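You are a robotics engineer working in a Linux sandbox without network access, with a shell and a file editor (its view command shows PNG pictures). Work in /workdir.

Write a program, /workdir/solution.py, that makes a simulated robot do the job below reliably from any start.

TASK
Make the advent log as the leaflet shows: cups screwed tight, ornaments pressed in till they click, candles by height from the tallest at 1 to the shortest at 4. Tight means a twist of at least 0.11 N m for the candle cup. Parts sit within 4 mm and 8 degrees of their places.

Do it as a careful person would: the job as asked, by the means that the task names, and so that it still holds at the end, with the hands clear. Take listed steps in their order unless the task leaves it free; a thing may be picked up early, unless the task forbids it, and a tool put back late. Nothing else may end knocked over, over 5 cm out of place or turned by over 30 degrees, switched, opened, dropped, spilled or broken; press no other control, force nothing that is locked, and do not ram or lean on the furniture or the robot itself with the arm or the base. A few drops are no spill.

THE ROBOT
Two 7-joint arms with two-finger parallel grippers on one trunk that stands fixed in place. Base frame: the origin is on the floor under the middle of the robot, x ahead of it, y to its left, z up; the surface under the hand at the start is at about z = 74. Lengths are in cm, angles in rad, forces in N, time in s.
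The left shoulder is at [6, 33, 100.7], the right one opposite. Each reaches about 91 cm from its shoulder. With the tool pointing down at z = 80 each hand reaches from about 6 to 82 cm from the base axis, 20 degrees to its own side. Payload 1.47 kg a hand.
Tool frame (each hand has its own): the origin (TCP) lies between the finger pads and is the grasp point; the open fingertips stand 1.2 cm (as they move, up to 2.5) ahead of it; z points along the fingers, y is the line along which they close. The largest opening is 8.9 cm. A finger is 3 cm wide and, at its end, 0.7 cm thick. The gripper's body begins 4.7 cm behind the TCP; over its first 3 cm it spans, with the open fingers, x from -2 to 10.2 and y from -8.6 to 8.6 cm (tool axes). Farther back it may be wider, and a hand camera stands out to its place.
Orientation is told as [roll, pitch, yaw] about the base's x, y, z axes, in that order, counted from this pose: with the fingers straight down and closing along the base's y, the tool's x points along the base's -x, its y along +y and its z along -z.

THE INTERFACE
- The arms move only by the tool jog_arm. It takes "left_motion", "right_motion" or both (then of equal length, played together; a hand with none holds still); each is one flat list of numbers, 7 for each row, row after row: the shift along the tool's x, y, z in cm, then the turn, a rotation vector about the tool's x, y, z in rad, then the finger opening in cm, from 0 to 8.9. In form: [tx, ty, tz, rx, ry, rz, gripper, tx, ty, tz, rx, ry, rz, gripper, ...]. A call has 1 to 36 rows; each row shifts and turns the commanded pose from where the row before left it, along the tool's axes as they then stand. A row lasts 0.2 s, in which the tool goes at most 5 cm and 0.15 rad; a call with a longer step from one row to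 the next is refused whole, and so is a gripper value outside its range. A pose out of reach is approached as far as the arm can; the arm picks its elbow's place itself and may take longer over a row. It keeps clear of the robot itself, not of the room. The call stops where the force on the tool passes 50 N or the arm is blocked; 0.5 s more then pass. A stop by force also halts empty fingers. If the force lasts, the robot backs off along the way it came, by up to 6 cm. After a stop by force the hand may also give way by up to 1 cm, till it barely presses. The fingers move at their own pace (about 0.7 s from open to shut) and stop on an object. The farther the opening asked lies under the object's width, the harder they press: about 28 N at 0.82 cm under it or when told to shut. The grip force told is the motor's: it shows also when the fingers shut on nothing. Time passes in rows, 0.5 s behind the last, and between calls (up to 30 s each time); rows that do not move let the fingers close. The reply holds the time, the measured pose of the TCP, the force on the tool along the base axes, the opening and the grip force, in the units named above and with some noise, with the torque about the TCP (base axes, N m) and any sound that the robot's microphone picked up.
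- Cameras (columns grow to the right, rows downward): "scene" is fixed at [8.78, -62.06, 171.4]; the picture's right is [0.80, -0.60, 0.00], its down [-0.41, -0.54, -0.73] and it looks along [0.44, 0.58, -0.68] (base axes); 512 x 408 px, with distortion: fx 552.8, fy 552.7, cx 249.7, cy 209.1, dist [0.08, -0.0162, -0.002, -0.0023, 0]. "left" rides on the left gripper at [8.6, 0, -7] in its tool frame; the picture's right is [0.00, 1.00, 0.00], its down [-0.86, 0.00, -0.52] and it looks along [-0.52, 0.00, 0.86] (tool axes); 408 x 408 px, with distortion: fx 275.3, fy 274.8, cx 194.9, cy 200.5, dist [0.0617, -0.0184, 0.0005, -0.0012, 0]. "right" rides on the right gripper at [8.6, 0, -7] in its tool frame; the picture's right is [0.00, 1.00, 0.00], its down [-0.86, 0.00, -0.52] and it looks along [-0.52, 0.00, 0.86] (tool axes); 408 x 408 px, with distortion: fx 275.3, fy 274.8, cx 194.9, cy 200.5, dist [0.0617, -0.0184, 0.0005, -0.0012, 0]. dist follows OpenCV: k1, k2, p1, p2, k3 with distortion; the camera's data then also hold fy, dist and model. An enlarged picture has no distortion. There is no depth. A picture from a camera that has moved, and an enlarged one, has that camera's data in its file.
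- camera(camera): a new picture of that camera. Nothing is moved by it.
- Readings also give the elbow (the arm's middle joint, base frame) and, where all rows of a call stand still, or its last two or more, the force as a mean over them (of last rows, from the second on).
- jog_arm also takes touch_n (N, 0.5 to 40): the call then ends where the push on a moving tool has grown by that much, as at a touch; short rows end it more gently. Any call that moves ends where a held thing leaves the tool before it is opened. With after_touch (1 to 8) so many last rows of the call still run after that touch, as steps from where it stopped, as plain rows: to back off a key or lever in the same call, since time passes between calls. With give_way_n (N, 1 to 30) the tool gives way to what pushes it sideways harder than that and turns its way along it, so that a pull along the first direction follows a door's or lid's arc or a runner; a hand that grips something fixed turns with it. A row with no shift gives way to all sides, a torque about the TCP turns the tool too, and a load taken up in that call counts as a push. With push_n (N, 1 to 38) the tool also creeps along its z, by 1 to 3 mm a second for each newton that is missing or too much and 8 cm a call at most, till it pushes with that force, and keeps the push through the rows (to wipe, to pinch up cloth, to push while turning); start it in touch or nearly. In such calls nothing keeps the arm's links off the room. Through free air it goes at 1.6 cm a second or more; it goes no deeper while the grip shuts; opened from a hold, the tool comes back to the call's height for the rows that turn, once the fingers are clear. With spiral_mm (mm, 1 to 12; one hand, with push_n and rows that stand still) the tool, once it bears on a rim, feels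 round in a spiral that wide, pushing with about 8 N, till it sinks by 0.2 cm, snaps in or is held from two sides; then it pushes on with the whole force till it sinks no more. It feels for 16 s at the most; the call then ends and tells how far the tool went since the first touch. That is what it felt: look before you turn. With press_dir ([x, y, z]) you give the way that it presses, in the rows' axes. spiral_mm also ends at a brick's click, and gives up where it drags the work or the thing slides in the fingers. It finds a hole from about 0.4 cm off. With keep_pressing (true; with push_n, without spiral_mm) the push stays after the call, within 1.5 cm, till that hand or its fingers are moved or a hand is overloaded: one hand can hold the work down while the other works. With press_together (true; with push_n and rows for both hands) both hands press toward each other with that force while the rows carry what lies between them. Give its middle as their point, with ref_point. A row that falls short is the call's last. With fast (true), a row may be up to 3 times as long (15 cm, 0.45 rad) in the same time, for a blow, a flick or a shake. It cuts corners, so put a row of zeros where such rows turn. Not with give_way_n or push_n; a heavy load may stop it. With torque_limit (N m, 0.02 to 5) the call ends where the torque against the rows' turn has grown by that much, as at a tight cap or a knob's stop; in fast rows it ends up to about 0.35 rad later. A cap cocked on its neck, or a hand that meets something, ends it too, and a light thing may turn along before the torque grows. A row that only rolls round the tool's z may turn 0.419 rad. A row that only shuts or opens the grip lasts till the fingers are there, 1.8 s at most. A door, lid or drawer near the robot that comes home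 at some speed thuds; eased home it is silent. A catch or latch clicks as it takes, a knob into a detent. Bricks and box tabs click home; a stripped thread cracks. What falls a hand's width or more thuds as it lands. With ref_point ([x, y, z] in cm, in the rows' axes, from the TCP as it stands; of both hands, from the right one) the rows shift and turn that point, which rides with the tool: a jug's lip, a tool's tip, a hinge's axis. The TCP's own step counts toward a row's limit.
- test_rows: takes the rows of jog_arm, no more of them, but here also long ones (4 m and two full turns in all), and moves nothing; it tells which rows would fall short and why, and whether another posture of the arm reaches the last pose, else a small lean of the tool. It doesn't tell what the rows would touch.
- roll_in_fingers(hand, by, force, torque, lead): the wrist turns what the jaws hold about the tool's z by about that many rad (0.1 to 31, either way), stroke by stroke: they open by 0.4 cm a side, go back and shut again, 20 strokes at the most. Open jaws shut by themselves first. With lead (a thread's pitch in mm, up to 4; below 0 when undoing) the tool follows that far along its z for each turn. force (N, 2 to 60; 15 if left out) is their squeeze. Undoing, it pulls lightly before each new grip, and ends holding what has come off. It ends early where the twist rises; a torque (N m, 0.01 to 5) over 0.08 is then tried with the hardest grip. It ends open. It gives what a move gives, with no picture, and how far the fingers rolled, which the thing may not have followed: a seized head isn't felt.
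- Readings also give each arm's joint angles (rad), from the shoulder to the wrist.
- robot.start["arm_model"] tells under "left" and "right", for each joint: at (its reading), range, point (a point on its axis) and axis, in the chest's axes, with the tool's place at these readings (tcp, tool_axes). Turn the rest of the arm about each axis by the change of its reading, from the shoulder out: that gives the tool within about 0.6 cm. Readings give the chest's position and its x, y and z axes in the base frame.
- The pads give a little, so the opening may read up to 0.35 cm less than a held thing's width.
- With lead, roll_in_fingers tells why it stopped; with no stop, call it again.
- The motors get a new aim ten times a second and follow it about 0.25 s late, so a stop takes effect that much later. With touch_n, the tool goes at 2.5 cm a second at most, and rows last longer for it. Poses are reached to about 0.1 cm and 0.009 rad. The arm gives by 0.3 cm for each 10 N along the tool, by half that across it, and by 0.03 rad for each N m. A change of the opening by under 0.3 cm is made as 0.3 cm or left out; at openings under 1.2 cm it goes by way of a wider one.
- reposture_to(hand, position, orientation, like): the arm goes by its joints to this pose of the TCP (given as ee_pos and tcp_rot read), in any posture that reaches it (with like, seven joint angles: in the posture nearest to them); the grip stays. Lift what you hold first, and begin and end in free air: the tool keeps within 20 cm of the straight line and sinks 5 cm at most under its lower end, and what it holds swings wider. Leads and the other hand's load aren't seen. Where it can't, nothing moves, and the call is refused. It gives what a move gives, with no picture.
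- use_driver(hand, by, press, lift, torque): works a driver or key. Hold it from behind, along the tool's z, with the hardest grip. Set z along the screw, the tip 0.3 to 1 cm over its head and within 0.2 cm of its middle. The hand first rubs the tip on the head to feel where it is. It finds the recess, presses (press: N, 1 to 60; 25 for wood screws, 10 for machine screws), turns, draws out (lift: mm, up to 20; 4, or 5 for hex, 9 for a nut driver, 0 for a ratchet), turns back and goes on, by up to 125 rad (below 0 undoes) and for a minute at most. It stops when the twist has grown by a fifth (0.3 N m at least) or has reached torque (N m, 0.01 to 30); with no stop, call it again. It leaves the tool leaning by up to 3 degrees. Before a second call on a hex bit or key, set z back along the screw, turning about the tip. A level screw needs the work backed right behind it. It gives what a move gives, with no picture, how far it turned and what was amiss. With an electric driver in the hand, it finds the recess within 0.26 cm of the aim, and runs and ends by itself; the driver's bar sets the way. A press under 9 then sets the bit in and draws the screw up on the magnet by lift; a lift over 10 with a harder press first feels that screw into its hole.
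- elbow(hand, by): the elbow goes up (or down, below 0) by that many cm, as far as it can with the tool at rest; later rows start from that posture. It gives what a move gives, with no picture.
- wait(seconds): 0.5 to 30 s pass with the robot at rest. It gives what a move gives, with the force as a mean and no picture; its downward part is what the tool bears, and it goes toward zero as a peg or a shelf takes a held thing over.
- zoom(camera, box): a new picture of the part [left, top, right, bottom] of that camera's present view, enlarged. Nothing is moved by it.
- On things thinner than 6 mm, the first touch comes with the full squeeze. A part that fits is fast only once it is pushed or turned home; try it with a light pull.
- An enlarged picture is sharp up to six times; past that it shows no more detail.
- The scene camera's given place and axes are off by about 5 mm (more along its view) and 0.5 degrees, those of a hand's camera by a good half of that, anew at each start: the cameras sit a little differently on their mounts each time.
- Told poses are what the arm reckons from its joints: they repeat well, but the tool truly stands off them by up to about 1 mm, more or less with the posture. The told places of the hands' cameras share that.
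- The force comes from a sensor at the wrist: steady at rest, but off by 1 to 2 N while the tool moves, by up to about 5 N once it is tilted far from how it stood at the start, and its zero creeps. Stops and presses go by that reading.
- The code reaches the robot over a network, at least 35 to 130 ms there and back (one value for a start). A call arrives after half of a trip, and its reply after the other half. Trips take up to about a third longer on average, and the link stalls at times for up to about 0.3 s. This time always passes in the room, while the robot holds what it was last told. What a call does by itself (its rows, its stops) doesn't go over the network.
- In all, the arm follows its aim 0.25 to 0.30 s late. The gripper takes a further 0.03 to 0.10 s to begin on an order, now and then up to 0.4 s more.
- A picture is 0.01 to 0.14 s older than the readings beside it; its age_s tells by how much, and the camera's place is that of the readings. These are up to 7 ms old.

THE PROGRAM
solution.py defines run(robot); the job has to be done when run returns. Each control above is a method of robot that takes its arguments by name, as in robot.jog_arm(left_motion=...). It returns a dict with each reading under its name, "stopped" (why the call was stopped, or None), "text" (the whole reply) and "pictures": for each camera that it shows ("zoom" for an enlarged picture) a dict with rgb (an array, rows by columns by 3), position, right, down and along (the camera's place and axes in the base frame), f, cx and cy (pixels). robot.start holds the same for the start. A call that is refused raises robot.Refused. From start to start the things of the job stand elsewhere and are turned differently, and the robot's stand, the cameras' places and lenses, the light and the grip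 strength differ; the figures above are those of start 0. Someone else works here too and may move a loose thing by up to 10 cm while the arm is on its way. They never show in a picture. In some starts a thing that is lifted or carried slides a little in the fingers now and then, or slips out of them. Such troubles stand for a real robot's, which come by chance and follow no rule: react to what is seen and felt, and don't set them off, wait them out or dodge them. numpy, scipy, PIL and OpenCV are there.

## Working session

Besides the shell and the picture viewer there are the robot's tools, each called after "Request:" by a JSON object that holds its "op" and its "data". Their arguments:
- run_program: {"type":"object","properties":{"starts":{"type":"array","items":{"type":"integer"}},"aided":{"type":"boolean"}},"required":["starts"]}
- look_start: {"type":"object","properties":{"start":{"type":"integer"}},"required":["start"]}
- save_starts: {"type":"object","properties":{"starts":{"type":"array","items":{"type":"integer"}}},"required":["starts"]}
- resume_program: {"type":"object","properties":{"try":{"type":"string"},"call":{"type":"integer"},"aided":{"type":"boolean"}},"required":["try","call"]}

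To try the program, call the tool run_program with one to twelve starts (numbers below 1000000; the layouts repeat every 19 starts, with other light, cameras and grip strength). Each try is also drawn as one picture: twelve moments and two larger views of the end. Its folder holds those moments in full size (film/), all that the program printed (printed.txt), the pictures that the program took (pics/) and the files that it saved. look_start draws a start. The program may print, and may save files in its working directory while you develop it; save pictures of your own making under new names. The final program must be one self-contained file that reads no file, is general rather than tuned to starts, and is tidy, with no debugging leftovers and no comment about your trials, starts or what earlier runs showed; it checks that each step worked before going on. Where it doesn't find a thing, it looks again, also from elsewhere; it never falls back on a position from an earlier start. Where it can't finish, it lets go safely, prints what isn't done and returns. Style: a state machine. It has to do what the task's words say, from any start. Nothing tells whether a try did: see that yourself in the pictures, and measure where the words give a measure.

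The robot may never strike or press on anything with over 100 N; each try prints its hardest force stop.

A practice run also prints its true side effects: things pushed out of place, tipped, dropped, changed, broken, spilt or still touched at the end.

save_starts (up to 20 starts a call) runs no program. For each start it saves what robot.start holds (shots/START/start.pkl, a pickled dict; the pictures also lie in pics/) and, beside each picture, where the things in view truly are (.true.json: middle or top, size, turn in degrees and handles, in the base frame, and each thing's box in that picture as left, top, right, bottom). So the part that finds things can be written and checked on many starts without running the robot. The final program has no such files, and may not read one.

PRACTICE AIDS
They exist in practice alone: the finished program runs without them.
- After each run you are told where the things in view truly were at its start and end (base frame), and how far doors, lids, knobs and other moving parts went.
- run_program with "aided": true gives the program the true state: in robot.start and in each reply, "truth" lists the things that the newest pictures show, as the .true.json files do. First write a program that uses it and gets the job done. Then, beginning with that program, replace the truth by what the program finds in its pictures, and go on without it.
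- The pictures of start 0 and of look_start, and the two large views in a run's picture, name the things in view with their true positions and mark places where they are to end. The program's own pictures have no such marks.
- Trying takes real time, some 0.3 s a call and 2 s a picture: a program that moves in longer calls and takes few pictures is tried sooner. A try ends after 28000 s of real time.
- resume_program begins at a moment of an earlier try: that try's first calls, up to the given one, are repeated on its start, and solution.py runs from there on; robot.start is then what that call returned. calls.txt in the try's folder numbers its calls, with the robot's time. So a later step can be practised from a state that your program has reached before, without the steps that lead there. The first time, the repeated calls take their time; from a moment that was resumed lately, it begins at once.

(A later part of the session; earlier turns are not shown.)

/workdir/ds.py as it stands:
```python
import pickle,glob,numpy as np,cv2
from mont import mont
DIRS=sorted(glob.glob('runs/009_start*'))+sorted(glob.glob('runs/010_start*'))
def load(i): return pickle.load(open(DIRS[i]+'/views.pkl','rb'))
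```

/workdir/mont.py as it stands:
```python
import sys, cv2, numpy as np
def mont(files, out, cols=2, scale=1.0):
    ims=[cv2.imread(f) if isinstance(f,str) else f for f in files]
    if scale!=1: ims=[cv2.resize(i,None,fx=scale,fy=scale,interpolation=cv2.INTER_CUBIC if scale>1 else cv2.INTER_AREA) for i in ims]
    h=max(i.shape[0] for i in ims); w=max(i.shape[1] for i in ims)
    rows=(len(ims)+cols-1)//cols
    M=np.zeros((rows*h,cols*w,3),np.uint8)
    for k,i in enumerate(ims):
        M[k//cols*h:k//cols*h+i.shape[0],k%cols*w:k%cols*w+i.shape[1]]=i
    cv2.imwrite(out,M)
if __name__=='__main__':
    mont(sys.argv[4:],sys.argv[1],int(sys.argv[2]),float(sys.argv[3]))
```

```bash
cd /workdir
python3 -c "
from ds import *
import json
for i in (0,1,6,7,17):
    for t in json.load(open('shots/%d/pics/000_scene.true.json'%i)) if isinstance(json.load(open('shots/%d/pics/000_scene.true.json'%i)),list) else json.load(open('shots/%d/pics/000_scene.true.json'%i)).get('things'):
        if 'leaf' in t['name'] or 'board' in t['name']: print(i,t)
T={}
for v in load(7):
    for t in v['truth']: T[(t['name'],round(t['centre'][0]),round(t['centre'][1]))]=t
print(sorted(T))
ims=[]
for i in range(0,19,2):
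    V=load(i); ims.append([v for v in V if v['tag'][0]=='leaflet'][0]['rgb'][...,::-1]); ims.append([v for v in V if v['tag']==('wide',0) and v['hand']=='right'][0]['rgb'][...,::-1])
mont(ims,'v/a.png',5,0.7)
"
```

```text
1 {'name': 'candle board', 'centre': [63.0, 18.4, 74.8], 'size': [18.0, 20.0, 1.6], 'yaw': -106.0, 'tilt': 0, 'foot_top_z': [74.0, 75.6], 'box': [223, 151, 299, 197]}
1 {'name': 'pick board', 'centre': [58.3, -32.2, 74.8], 'size': [18.0, 20.0, 1.6], 'yaw': -83.0, 'tilt': 0, 'foot_top_z': [74.0, 75.6], 'box': [249, 283, 388, 407]}
6 {'name': 'candle board', 'centre': [64.4, 18.3, 74.8], 'size': [18.0, 20.0, 1.6], 'yaw': -83.0, 'tilt': 0, 'foot_top_z': [74.0, 75.6], 'box': [131, 172, 215, 244]}
6 {'name': 'pick board', 'centre': [65.8, -31.0, 74.8], 'size': [18.0, 20.0, 1.6], 'yaw': -90.0, 'tilt': 0, 'foot_top_z': [74.0, 75.6], 'box': [290, 254, 380, 351]}
7 {'name': 'pick board', 'centre': [60.8, -16.0, 74.8], 'size': [18.0, 20.0, 1.6], 'yaw': -90.0, 'tilt': 0, 'foot_top_z': [74.0, 75.6], 'box': [240, 282, 362, 365]}
7 {'name': 'candle board', 'centre': [60.8, 32.0, 74.8], 'size': [18.0, 20.0, 1.6], 'yaw': -90.0, 'tilt': 0, 'foot_top_z': [74.0, 75.6], 'box': [189, 186, 277, 229]}
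17 {'name': 'candle board', 'centre': [67.0, 27.4, 74.8], 'size': [18.0, 20.0, 1.6], 'yaw': -87.0, 'tilt': 0, 'foot_top_z': [74.0, 75.6], 'box': [186, 141, 285, 207]}
[('candle board', 61, 32), ('candle cup', 55, 30), ('candle cup', 57, 45), ('candle cup', 67, -22), ('candle cup', 67, -10), ('frosted cone', 61, -22), ('frosted cone', 78, -22), ('log slice', 53, 8), ('pick board', 61, -16), ('short candle', 71, 42), ('shortest candle', 61, 32), ('star pick', 67, -16), ('tall candle', 67, 26), ('tallest candle', 67, 32), ('wooden toadstool', 50, -16), ('wooden toadstool', 61, -10)]
```

View /workdir/v/a.png

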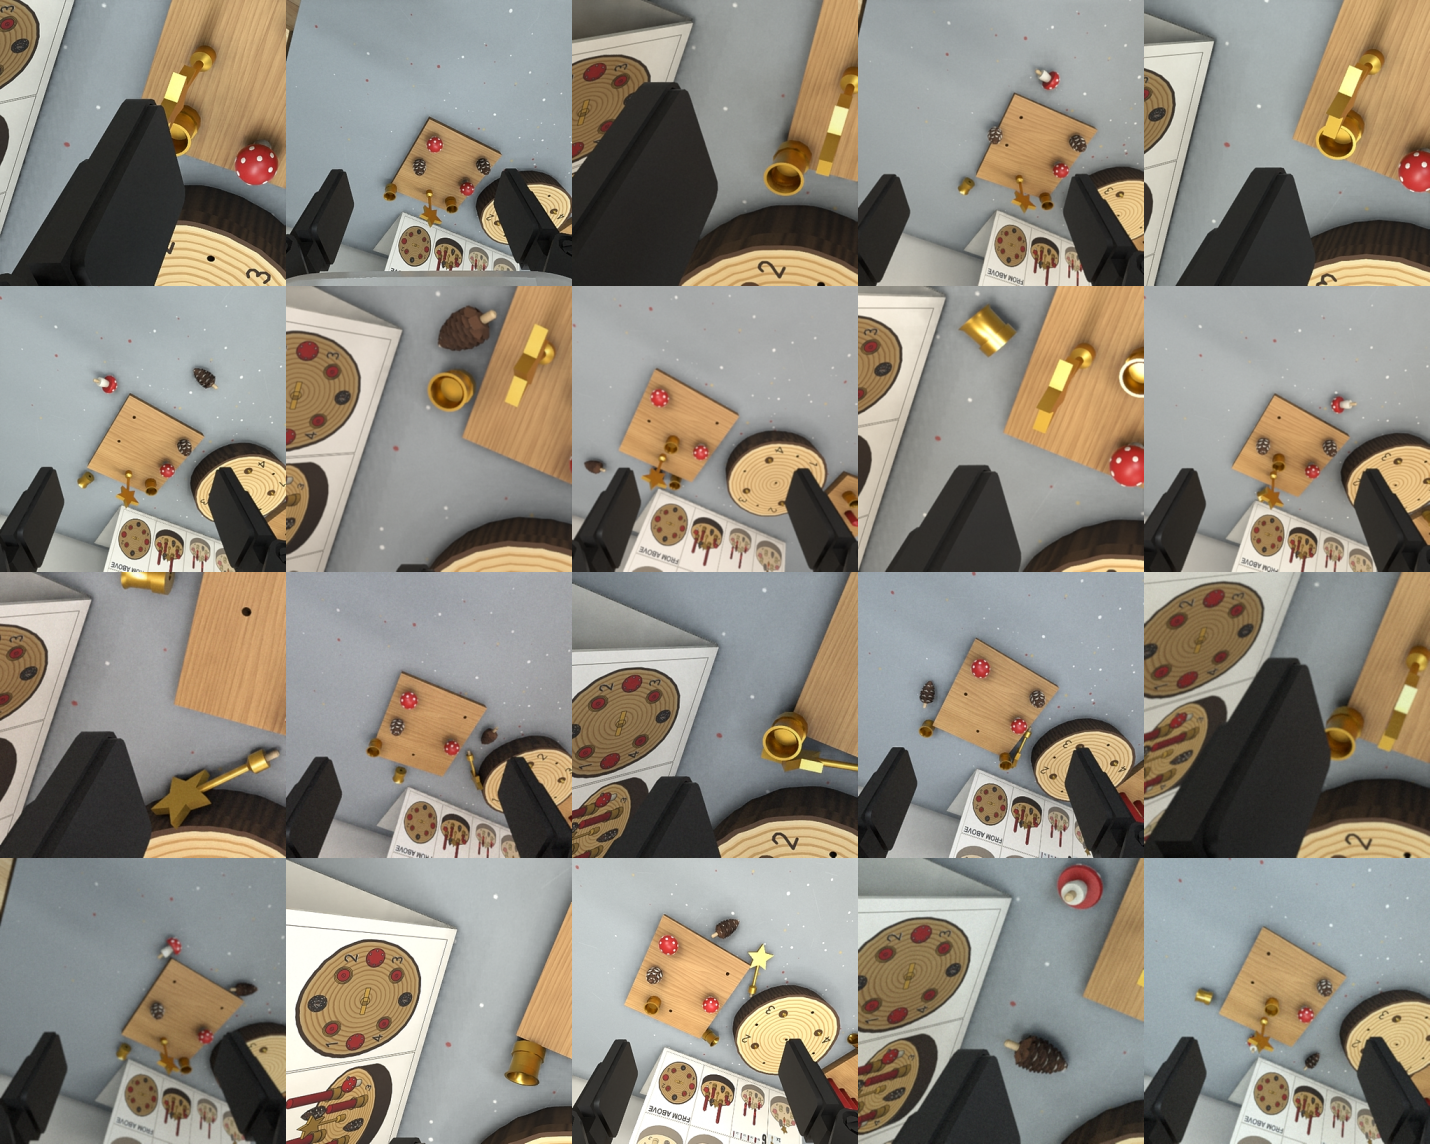

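```bash
cd /workdir; cat >> ds.py <<'E'
def truth(V):
    T={}
    for v in V:
        for t in v['truth']: T[(t['name'],round(t['centre'][0]),round(t['centre'][1]))]=t
    return list(T.values())
E
python3 -c "
from ds import *
for i in range(19):
    print(i,[t for t in truth(load(i)) if t['name'].split()[-1] not in ('candle','cup','cone','toadstool','pick','board','slice')])
ims=[cv2.imread('shots/%d/pics/000_scene.png'%i) for i in (0,1,7,17)]
mont(ims,'v/a.png',2,1.4)
"
```

```text
0 [{'name': 'advent log leaflet', 'centre': [93.2, 2.5, 87.3], 'size': [42.0, 19.3, 26.5], 'yaw': -91.0, 'tilt': 0, 'foot_top_z': [74.0, 100.5]}]
1 [{'name': 'advent log leaflet', 'centre': [88.0, -8.3, 87.3], 'size': [42.0, 19.3, 26.5], 'yaw': -89.0, 'tilt': 0, 'foot_top_z': [74.0, 100.5]}]
2 [{'name': 'advent log leaflet', 'centre': [88.3, 7.0, 87.3], 'size': [42.0, 19.3, 26.5], 'yaw': -90.0, 'tilt': 0, 'foot_top_z': [74.0, 100.5]}]
3 [{'name': 'advent log leaflet', 'centre': [88.3, -1.1, 87.3], 'size': [42.0, 19.3, 26.5], 'yaw': -89.0, 'tilt': 0, 'foot_top_z': [74.0, 100.5]}]
4 [{'name': 'advent log leaflet', 'centre': [92.7, 4.6, 87.3], 'size': [42.0, 19.3, 26.5], 'yaw': -88.0, 'tilt': 0, 'foot_top_z': [74.0, 100.5]}]
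5 [{'name': 'advent log leaflet', 'centre': [88.4, -7.5, 87.3], 'size': [42.0, 19.3, 26.5], 'yaw': -90.0, 'tilt': 0, 'foot_top_z': [74.0, 100.5]}]
6 [{'name': 'advent log leaflet', 'centre': [92.9, -6.9, 87.3], 'size': [42.0, 19.3, 26.5], 'yaw': -91.0, 'tilt': 0, 'foot_top_z': [74.0, 100.5]}]
7 []
8 [{'name': 'advent log leaflet', 'centre': [93.2, 0.6, 87.3], 'size': [42.0, 19.3, 26.5], 'yaw': -91.0, 'tilt': 0, 'foot_top_z': [74.0, 100.5]}]
9 [{'name': 'advent log leaflet', 'centre': [91.7, 7.9, 87.3], 'size': [42.0, 19.3, 26.5], 'yaw': -87.0, 'tilt': 0, 'foot_top_z': [74.0, 100.5]}]
10 [{'name': 'advent log leaflet', 'centre': [91.7, 3.4, 87.3], 'size': [42.0, 19.3, 26.5], 'yaw': -91.0, 'tilt': 0, 'foot_top_z': [74.0, 100.5]}]
11 [{'name': 'advent log leaflet', 'centre': [87.9, 3.8, 87.3], 'size': [42.0, 19.3, 26.5], 'yaw': -92.0, 'tilt': 0, 'foot_top_z': [74.0, 100.5]}]
12 [{'name': 'advent log leaflet', 'centre': [87.7, 0.3, 87.3], 'size': [42.0, 19.3, 26.5], 'yaw': -90.0, 'tilt': 0, 'foot_top_z': [74.0, 100.5]}]
13 [{'name': 'advent log leaflet', 'centre': [92.9, 4.3, 87.3], 'size': [42.0, 19.3, 26.5], 'yaw': -91.0, 'tilt': 0, 'foot_top_z': [74.0, 100.5]}]
14 [{'name': 'advent log leaflet', 'centre': [87.6, 2.4, 87.3], 'size': [42.0, 19.3, 26.5], 'yaw': -91.0, 'tilt': 0, 'foot_top_z': [74.0, 100.5]}]
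15 [{'name': 'advent log leaflet', 'centre': [86.7, -1.0, 87.3], 'size': [42.0, 19.3, 26.5], 'yaw': -90.0, 'tilt': 0, 'foot_top_z': [74.0, 100.5]}]
16 [{'name': 'advent log leaflet', 'centre': [86.8, -6.4, 87.3], 'size': [42.0, 19.3, 26.5], 'yaw': -88.0, 'tilt': 0, 'foot_top_z': [74.0, 100.5]}]
17 [{'name': 'advent log leaflet', 'centre': [92.8, 0.5, 87.3], 'size': [42.0, 19.3, 26.5], 'yaw': -91.0, 'tilt': 0, 'foot_top_z': [74.0, 100.5]}]
18 [{'name': 'advent log leaflet', 'centre': [88.2, -0.8, 87.3], 'size': [42.0, 19.3, 26.5], 'yaw': -90.0, 'tilt': 0, 'foot_top_z': [74.0, 100.5]}]
```

View /workdir/v/a.png

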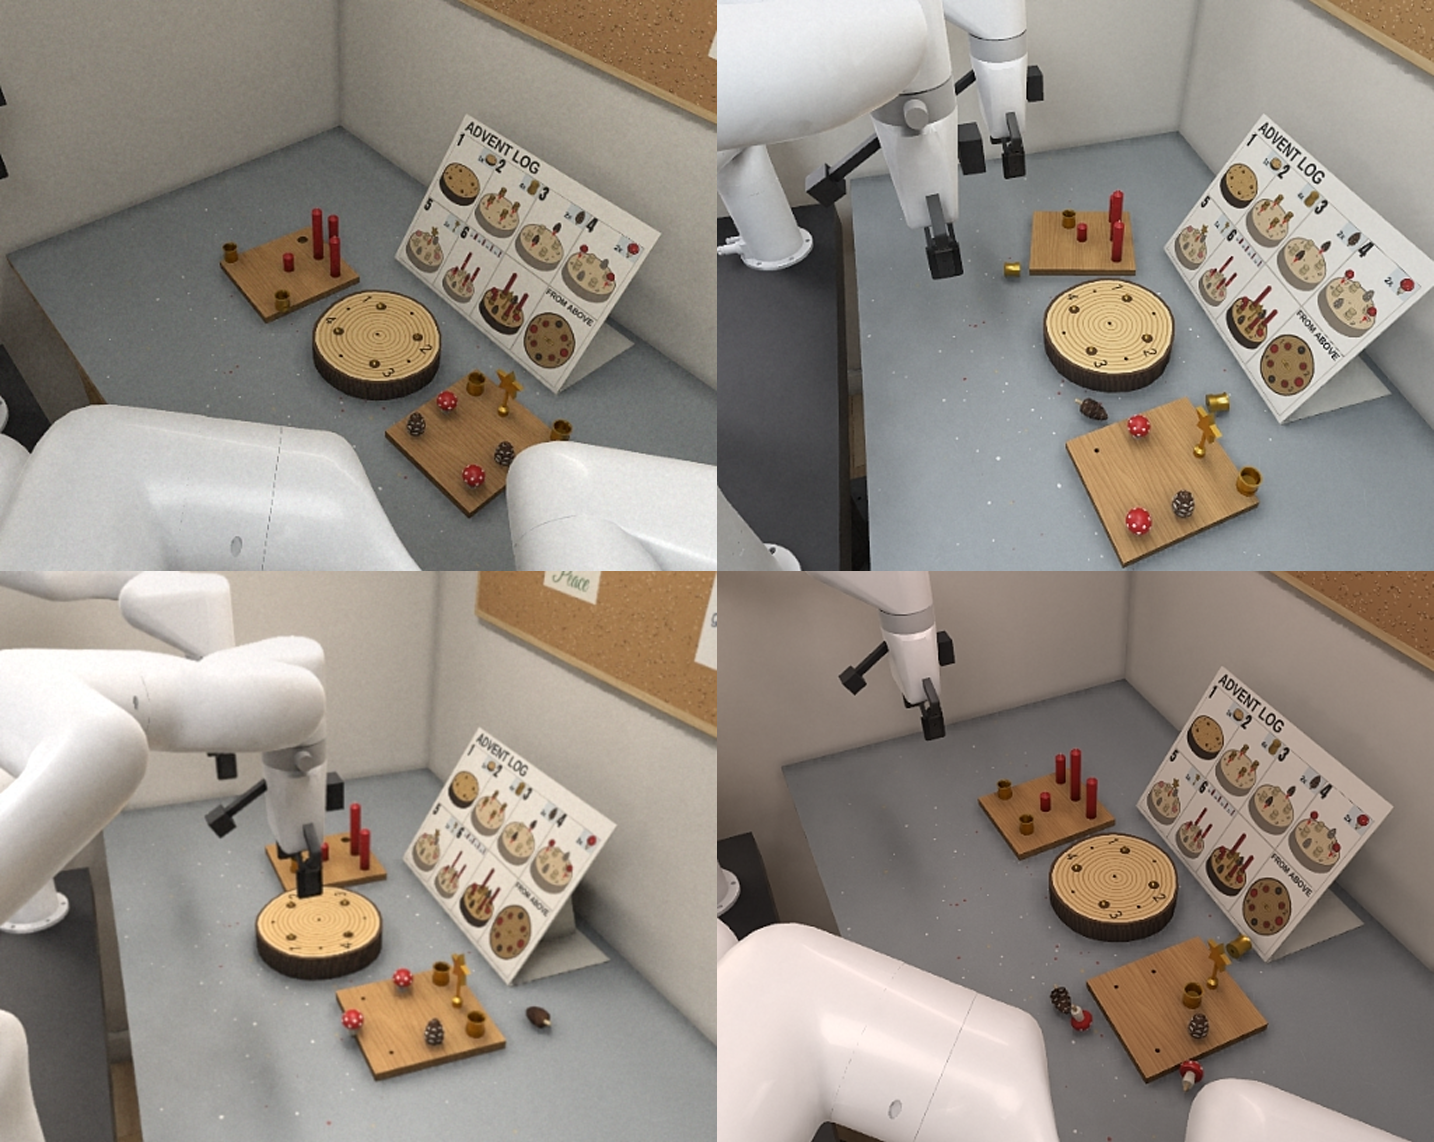

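```bash
cd /workdir; cat > t3.py <<'E'
from ds import *
def proj(v,P):
    C=np.array([v['right'],v['down'],v['along']]).T
    X=(np.array(P)-v['position'])@C; return X[...,:2]/X[...,2:]*v['f']+[v['cx'],v['cy']]
def samp(v,P):
    u=np.round(proj(v,P)).astype(int); ok=((u>=0)&(u<408)).all(1); return v['rgb'][u[ok,1],u[ok,0]].astype(float)
np.set_printoptions(precision=2,suppress=True,linewidth=170)
rng=np.random.default_rng(0)
for i in range(19):
    V=load(i);T=truth(V)
    for h in ('left','right'):
        s=''
        for k in (0,1):
            v=[v for v in V if v['tag']==('wide',k) and v['hand']==h][0]
            B=[t for t in T if t['name']==('candle board' if h=='left' else 'pick board')][0]
            L=[t for t in T if 'slice' in t['name']][0]
            im=v['rgb'].reshape(-1,3).astype(float); ok=(np.ptp(im,axis=1)<0.3*im.max(1))&(im.min(1)>70)
            tb=np.median(im[ok],0)
            b=np.median(samp(v,np.c_[rng.uniform(-7,7,(300,2))+B['centre'][:2],np.full(300,75.6)]),0)
            l=samp(v,np.c_[rng.uniform(-6,6,(300,2))+L['centre'][:2],np.full(300,78.5)]); l=np.median(l[l[:,0]>120],0) if (l[:,0]>120).sum()>5 else np.zeros(3)
            s+=' table %s board/t %s log/t %s |'%(tb,b/tb,l/tb)
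        print(i,h[0],s)
E
python3 t3.py
```

```text
0 l  table [153. 159. 162.] board/t [1.25 0.94 0.62] log/t [1.57 1.29 0.92] | table [159. 164. 167.] board/t [1.15 0.87 0.6 ] log/t [1.54 1.29 0.92] |
0 r  table [154. 166. 170.] board/t [1.1  0.82 0.54] log/t [1.49 1.23 0.88] | table [163. 175. 179.] board/t [1.2  0.91 0.63] log/t [1.5  1.23 0.88] |
1 l  table [150. 159. 161.] board/t [1.19 0.9  0.6 ] log/t [1.55 1.29 0.93] | table [153. 162. 165.] board/t [1.22 0.94 0.65] log/t [1.64 1.36 0.98] |
1 r  table [163. 172. 177.] board/t [1.2 0.9 0.6] log/t [1.44 1.19 0.85] | table [152. 160. 165.] board/t [1.16 0.88 0.59] log/t [1.49 1.23 0.88] |
2 l  table [146. 151. 150.] board/t [1.2  0.9  0.58] log/t [1.59 1.34 0.95] | table [151. 156. 155.] board/t [1.12 0.84 0.57] log/t [1.54 1.28 0.92] |
2 r  table [161. 167. 166.] board/t [1.16 0.86 0.55] log/t [1.43 1.18 0.83] | table [158. 163. 163.] board/t [1.24 0.94 0.63] log/t [1.48 1.22 0.85] |
3 l  table [126. 131. 131.] board/t [1.25 0.94 0.62] log/t [1.59 1.31 0.92] | table [134. 139. 139.] board/t [1.27 0.96 0.66] log/t [1.65 1.37 0.98] |
3 r  table [157. 165. 169.] board/t [1.23 0.93 0.61] log/t [1.43 1.18 0.83] | table [161. 169. 173.] board/t [1.18 0.9  0.61] log/t [1.49 1.24 0.88] |
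4 l  table [159. 165. 160.] board/t [1.19 0.88 0.57] log/t [1.55 1.28 0.93] | table [156. 162. 157.] board/t [1.16 0.88 0.61] log/t [1.6  1.31 0.94] |
4 r  table [169. 178. 179.] board/t [1.21 0.9  0.59] log/t [1.45 1.19 0.84] | table [159. 168. 169.] board/t [1.2  0.91 0.62] log/t [1.51 1.25 0.88] |
5 l  table [152. 149. 142.] board/t [1.2  0.9  0.59] log/t [1.55 1.27 0.89] | table [131. 130. 123.] board/t [1.18 0.88 0.6 ] log/t [1.63 1.33 0.93] |
5 r  table [137. 139. 139.] board/t [1.2  0.89 0.58] log/t [1.35 1.09 0.75] | table [143. 145. 145.] board/t [1.18 0.89 0.59] log/t [1.44 1.17 0.81] |
6 l  table [157. 160. 162.] board/t [1.17 0.88 0.57] log/t [1.5  1.25 0.88] | table [154. 157. 158.] board/t [1.2  0.92 0.64] log/t [1.6  1.33 0.95] |
6 r  table [168. 170. 169.] board/t [1.18 0.88 0.58] log/t [1.32 1.07 0.76] | table [169. 171. 170.] board/t [1.15 0.88 0.59] log/t [1.4  1.15 0.81] |
7 l  table [160. 159. 157.] board/t [1.24 0.94 0.62] log/t [1.56 1.29 0.92] | table [141. 140. 139.] board/t [1.18 0.89 0.6 ] log/t [1.58 1.31 0.93] |
7 r  table [157. 158. 156.] board/t [1.09 0.81 0.53] log/t [1.38 1.11 0.78] | table [151. 152. 151.] board/t [1.18 0.89 0.6 ] log/t [1.44 1.17 0.82] |
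8 l  table [157. 161. 158.] board/t [1.19 0.89 0.57] log/t [1.52 1.25 0.88] | table [159. 163. 159.] board/t [1.16 0.88 0.6 ] log/t [1.53 1.26 0.89] |
8 r  table [171. 174. 173.] board/t [1.08 0.8  0.51] log/t [1.34 1.09 0.75] | table [174. 178. 177.] board/t [1.15 0.87 0.58] log/t [1.38 1.12 0.77] |
9 l  table [149. 152. 156.] board/t [1.21 0.91 0.6 ] log/t [1.52 1.24 0.89] | table [151. 154. 157.] board/t [1.19 0.9  0.62] log/t [1.56 1.28 0.92] |
9 r  table [157. 164. 167.] board/t [1.15 0.85 0.55] log/t [1.27 1.03 0.73] | table [155. 162. 165.] board/t [1.21 0.91 0.62] log/t [1.4  1.14 0.81] |
10 l  table [145. 143. 138.] board/t [1.2  0.89 0.57] log/t [1.5  1.23 0.87] | table [150. 148. 143.] board/t [1.17 0.89 0.6 ] log/t [1.53 1.26 0.88] |
10 r  table [159. 161. 165.] board/t [1.18 0.87 0.56] log/t [1.33 1.09 0.75] | table [164. 167. 171.] board/t [1.21 0.91 0.61] log/t [1.41 1.14 0.8 ] |
11 l  table [149. 148. 147.] board/t [1.19 0.9  0.59] log/t [1.56 1.3  0.92] | table [139. 138. 137.] board/t [1.11 0.83 0.56] log/t [1.59 1.31 0.93] |
11 r  table [182. 194. 198.] board/t [1.18 0.88 0.58] log/t [1.38 1.14 0.81] | table [167. 178. 182.] board/t [1.17 0.89 0.6 ] log/t [1.4  1.13 0.82] |
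12 l  table [130. 143. 148.] board/t [1.23 0.93 0.61] log/t [1.56 1.27 0.9 ] | table [123. 136. 141.] board/t [1.2  0.9  0.62] log/t [1.65 1.35 0.96] |
12 r  table [157. 166. 172.] board/t [1.21 0.9  0.6 ] log/t [1.36 1.1  0.78] | table [144. 152. 158.] board/t [1.18 0.89 0.6 ] log/t [1.47 1.2  0.85] |
13 l  table [153. 156. 157.] board/t [1.26 0.96 0.62] log/t [1.49 1.24 0.87] | table [171. 174. 174.] board/t [1.2  0.92 0.64] log/t [1.49 1.29 0.92] |
13 r  table [168. 170. 169.] board/t [1.12 0.83 0.53] log/t [1.4  1.14 0.81] | table [148. 150. 149.] board/t [1.17 0.88 0.59] log/t [1.45 1.19 0.84] |
14 l  table [160. 157. 152.] board/t [1.23 0.93 0.61] log/t [1.57 1.32 0.95] | table [156. 153. 149.] board/t [1.16 0.88 0.6 ] log/t [1.56 1.29 0.91] |
14 r  table [131. 139. 141.] board/t [1.16 0.86 0.55] log/t [1.44 1.19 0.84] | table [142. 151. 154.] board/t [1.24 0.93 0.63] log/t [1.49 1.22 0.85] |
15 l  table [133. 137. 139.] board/t [1.28 0.96 0.65] log/t [1.62 1.34 0.96] | table [142. 146. 149.] board/t [1.23 0.93 0.64] log/t [1.64 1.36 0.96] |
15 r  table [155. 156. 156.] board/t [1.23 0.92 0.6 ] log/t [1.39 1.12 0.79] | table [152. 153. 153.] board/t [1.18 0.89 0.6 ] log/t [1.47 1.19 0.84] |
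16 l  table [177. 185. 186.] board/t [1.21 0.91 0.62] log/t [1.44 1.32 0.97] | table [162. 169. 172.] board/t [1.2  0.92 0.63] log/t [1.57 1.39 1.  ] |
16 r  table [193. 199. 198.] board/t [1.2 0.9 0.6] log/t [1.32 1.18 0.84] | table [196. 202. 200.] board/t [1.13 0.86 0.59] log/t [1.3  1.21 0.88] |
17 l  table [126. 134. 137.] board/t [1.21 0.9  0.58] log/t [1.53 1.25 0.88] | table [134. 142. 145.] board/t [1.13 0.86 0.59] log/t [1.6  1.32 0.94] |
17 r  table [164. 166. 160.] board/t [1.18 0.87 0.56] log/t [1.4  1.14 0.79] | table [176. 178. 172.] board/t [1.22 0.93 0.63] log/t [1.45 1.22 0.85] |
18 l  table [151. 156. 150.] board/t [1.21 0.91 0.59] log/t [1.58 1.31 0.93] | table [141. 147. 141.] board/t [1.21 0.91 0.63] log/t [1.66 1.36 0.96] |
18 r  table [159. 172. 177.] board/t [1.18 0.88 0.57] log/t [1.36 1.12 0.77] | table [148. 161. 165.] board/t [1.16 0.88 0.58] log/t [1.42 1.15 0.79] |
```

```bash
cd /workdir; cat > t4.py <<'E'
from ds import *
import random
random.seed(1)
def white(V,h):
    im=[v for v in V if v['tag']==('wide',0) and v['hand']==h][0]['rgb'].reshape(-1,3).astype(float); ok=(np.ptp(im,axis=1)<0.3*im.max(1))&(im.min(1)>70)
    t=np.median(im[ok],0); return t/t.mean()
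def ramp(x,a,b): return np.clip((x-a)/(b-a),0,1)
def classes(rgb,w):
    im=cv2.GaussianBlur(rgb.astype(np.float32),(0,0),0.8)/w.astype(np.float32)
    r,g,b=cv2.split(im); y=(g-b)/(r+8); rd=(r-g)/(r+8)
    brass=ramp(y,.28,.38)
    red=ramp(rd,.38,.52)*ramp(y,.25,.15)
    cone=ramp(r,125,95)*ramp(rd,.06,.13)*ramp(y,.2,.14)*(1-red)
    wood=ramp(y,.12,.18)*(1-brass)*ramp(r,70,100)
    pale=ramp(r-b,6,16)*ramp(y,.18,.12)*ramp(r,95,125)*ramp(rd,.38,.25)
    black=ramp(r,80,55)*(1-cone)*(1-red)*(1-brass)
    out=np.full(im.shape,128,np.float32)
    for m,c in ((wood,(60,140,60)),(black,(0,0,0)),(pale,(255,255,255)),(cone,(255,60,0)),(red,(0,0,255)),(brass,(0,255,255))): out=out*(1-m[...,None])+m[...,None]*c
    return out.astype(np.uint8)
if __name__=='__main__':
    S={}
    for i in range(19):
        V=load(i)
        for v in V:
            if v['tag'][0]=='part' and random.random()<.3:
                a=np.hstack([v['rgb'][...,::-1],classes(v['rgb'],white(V,v['hand']))])
                S.setdefault(v['tag'][2].split()[-1],[]).append(cv2.resize(a,(300,150),interpolation=cv2.INTER_AREA))
    mont(random.sample(S['cup'],10)+random.sample(S['pick'],5)+random.sample(S['cone'],10)+random.sample(S['toadstool'],10),'v/a.png',5,1)
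E
python3 t4.py
```

```text
(no output)
```

View /workdir/v/a.png

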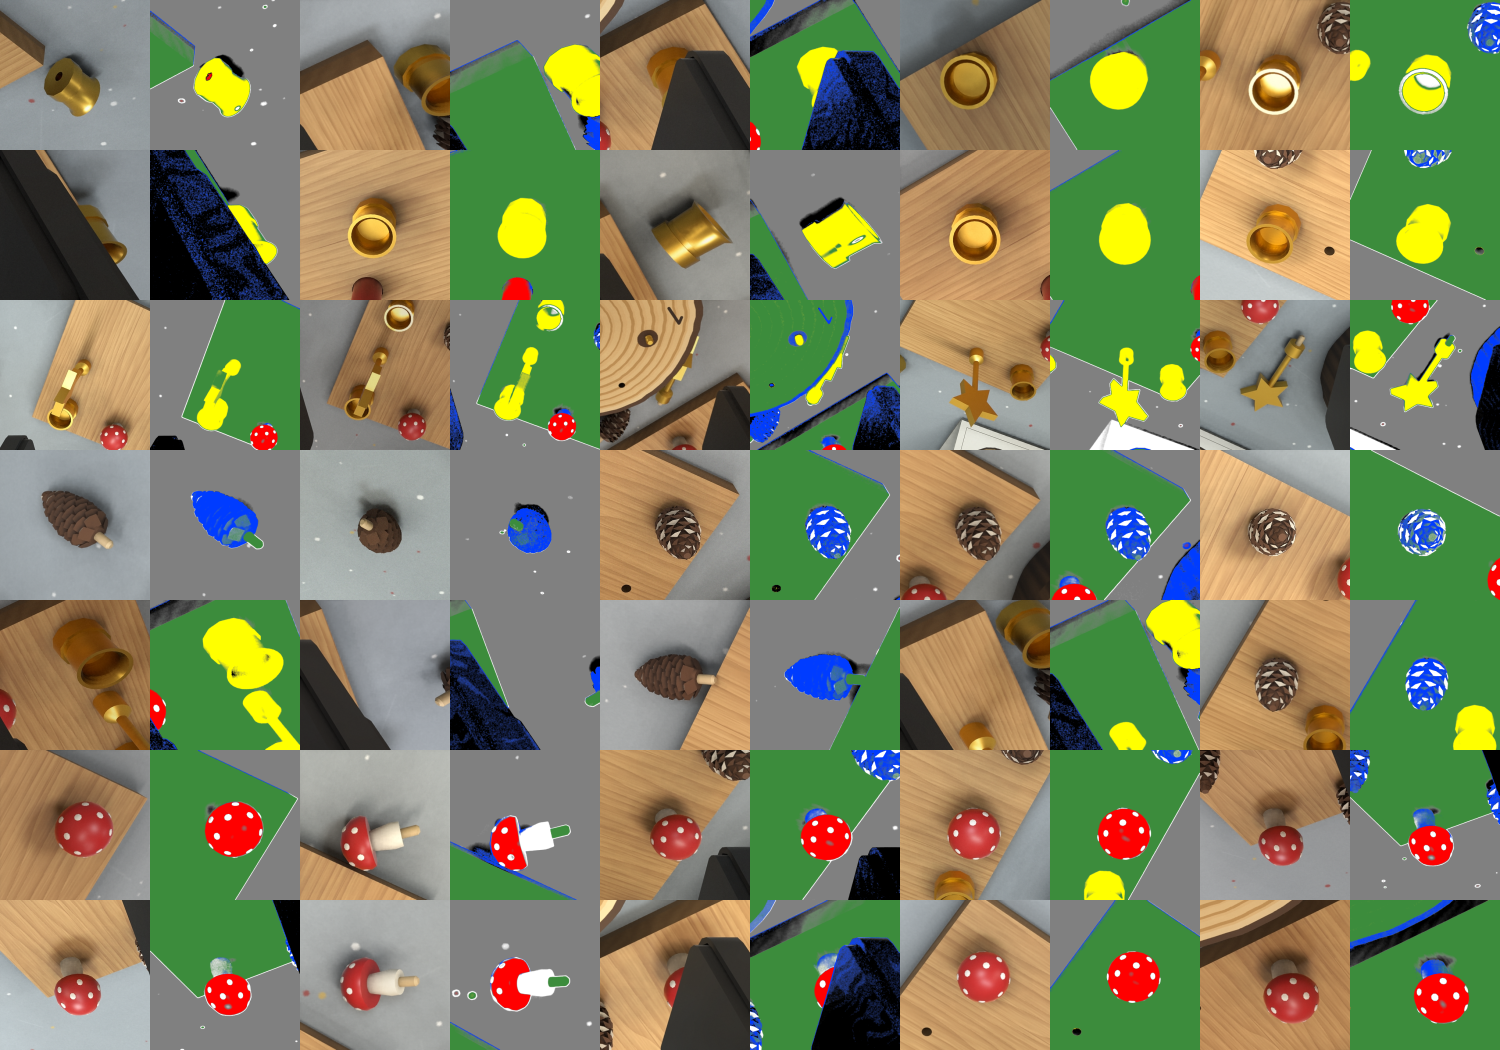

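```bash
cd /workdir; cat > t5.py <<'E'
from ds import *
def proj(v,P):
    C=np.array([v['right'],v['down'],v['along']]).T
    X=(np.array(P)-v['position'])@C; return X[...,:2]/X[...,2:]*v['f']+[v['cx'],v['cy']]
g=np.arange(-12,12.01,0.05); X,Y=np.meshgrid(g,-g)
ims=[];acc=[]
ref=None
for i in range(19):
    V=load(i);L=[t for t in truth(V) if 'slice' in t['name']][0]; a=np.radians(L['yaw']+90)
    P=np.stack([L['centre'][0]+X*np.cos(a)-Y*np.sin(a),L['centre'][1]+X*np.sin(a)+Y*np.cos(a),X*0+78.5],-1)
    for v in V:
        if v['tag'][0]!='log': continue
        u=proj(v,P).astype(np.float32); im=cv2.remap(v['rgb'][...,::-1],u[...,0],u[...,1],cv2.INTER_LINEAR)
        gr=im[...,2].astype(np.float32); gr=np.clip(gr/np.median(gr[np.hypot(X,Y)<9]),0,.85)
        if ref is None: ref=gr
        M=np.eye(2,3,dtype=np.float32); mask=(np.hypot(X,Y)<10).astype(np.uint8)
        for s in (12,5,2):
            _,M=cv2.findTransformECC(cv2.GaussianBlur(ref,(0,0),s),cv2.GaussianBlur(gr,(0,0),s),M,cv2.MOTION_AFFINE if s==2 else cv2.MOTION_EUCLIDEAN,(3,50,1e-5),mask,1)
        im=cv2.warpAffine(im,M,im.shape[:2],flags=cv2.INTER_LINEAR|cv2.WARP_INVERSE_MAP); acc.append(im)
        if v['tag'][1]==0 and v['hand']=='right': ims.append(im)
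m=np.median(acc,0).astype(np.uint8); cv2.imwrite('v/logmean.png',m)
mont(ims[:18],'v/a.png',6,.5)
print(v['right'],v['position'],v['f'],v['cx'])
E
python3 t5.py; python3 mont.py v/b.png 1 2 v/logmean.png
```

```text
[ 0.9062 -0.423  -0.002 ] [ 68.77  36.52 111.72] 1656.6 305.0
```

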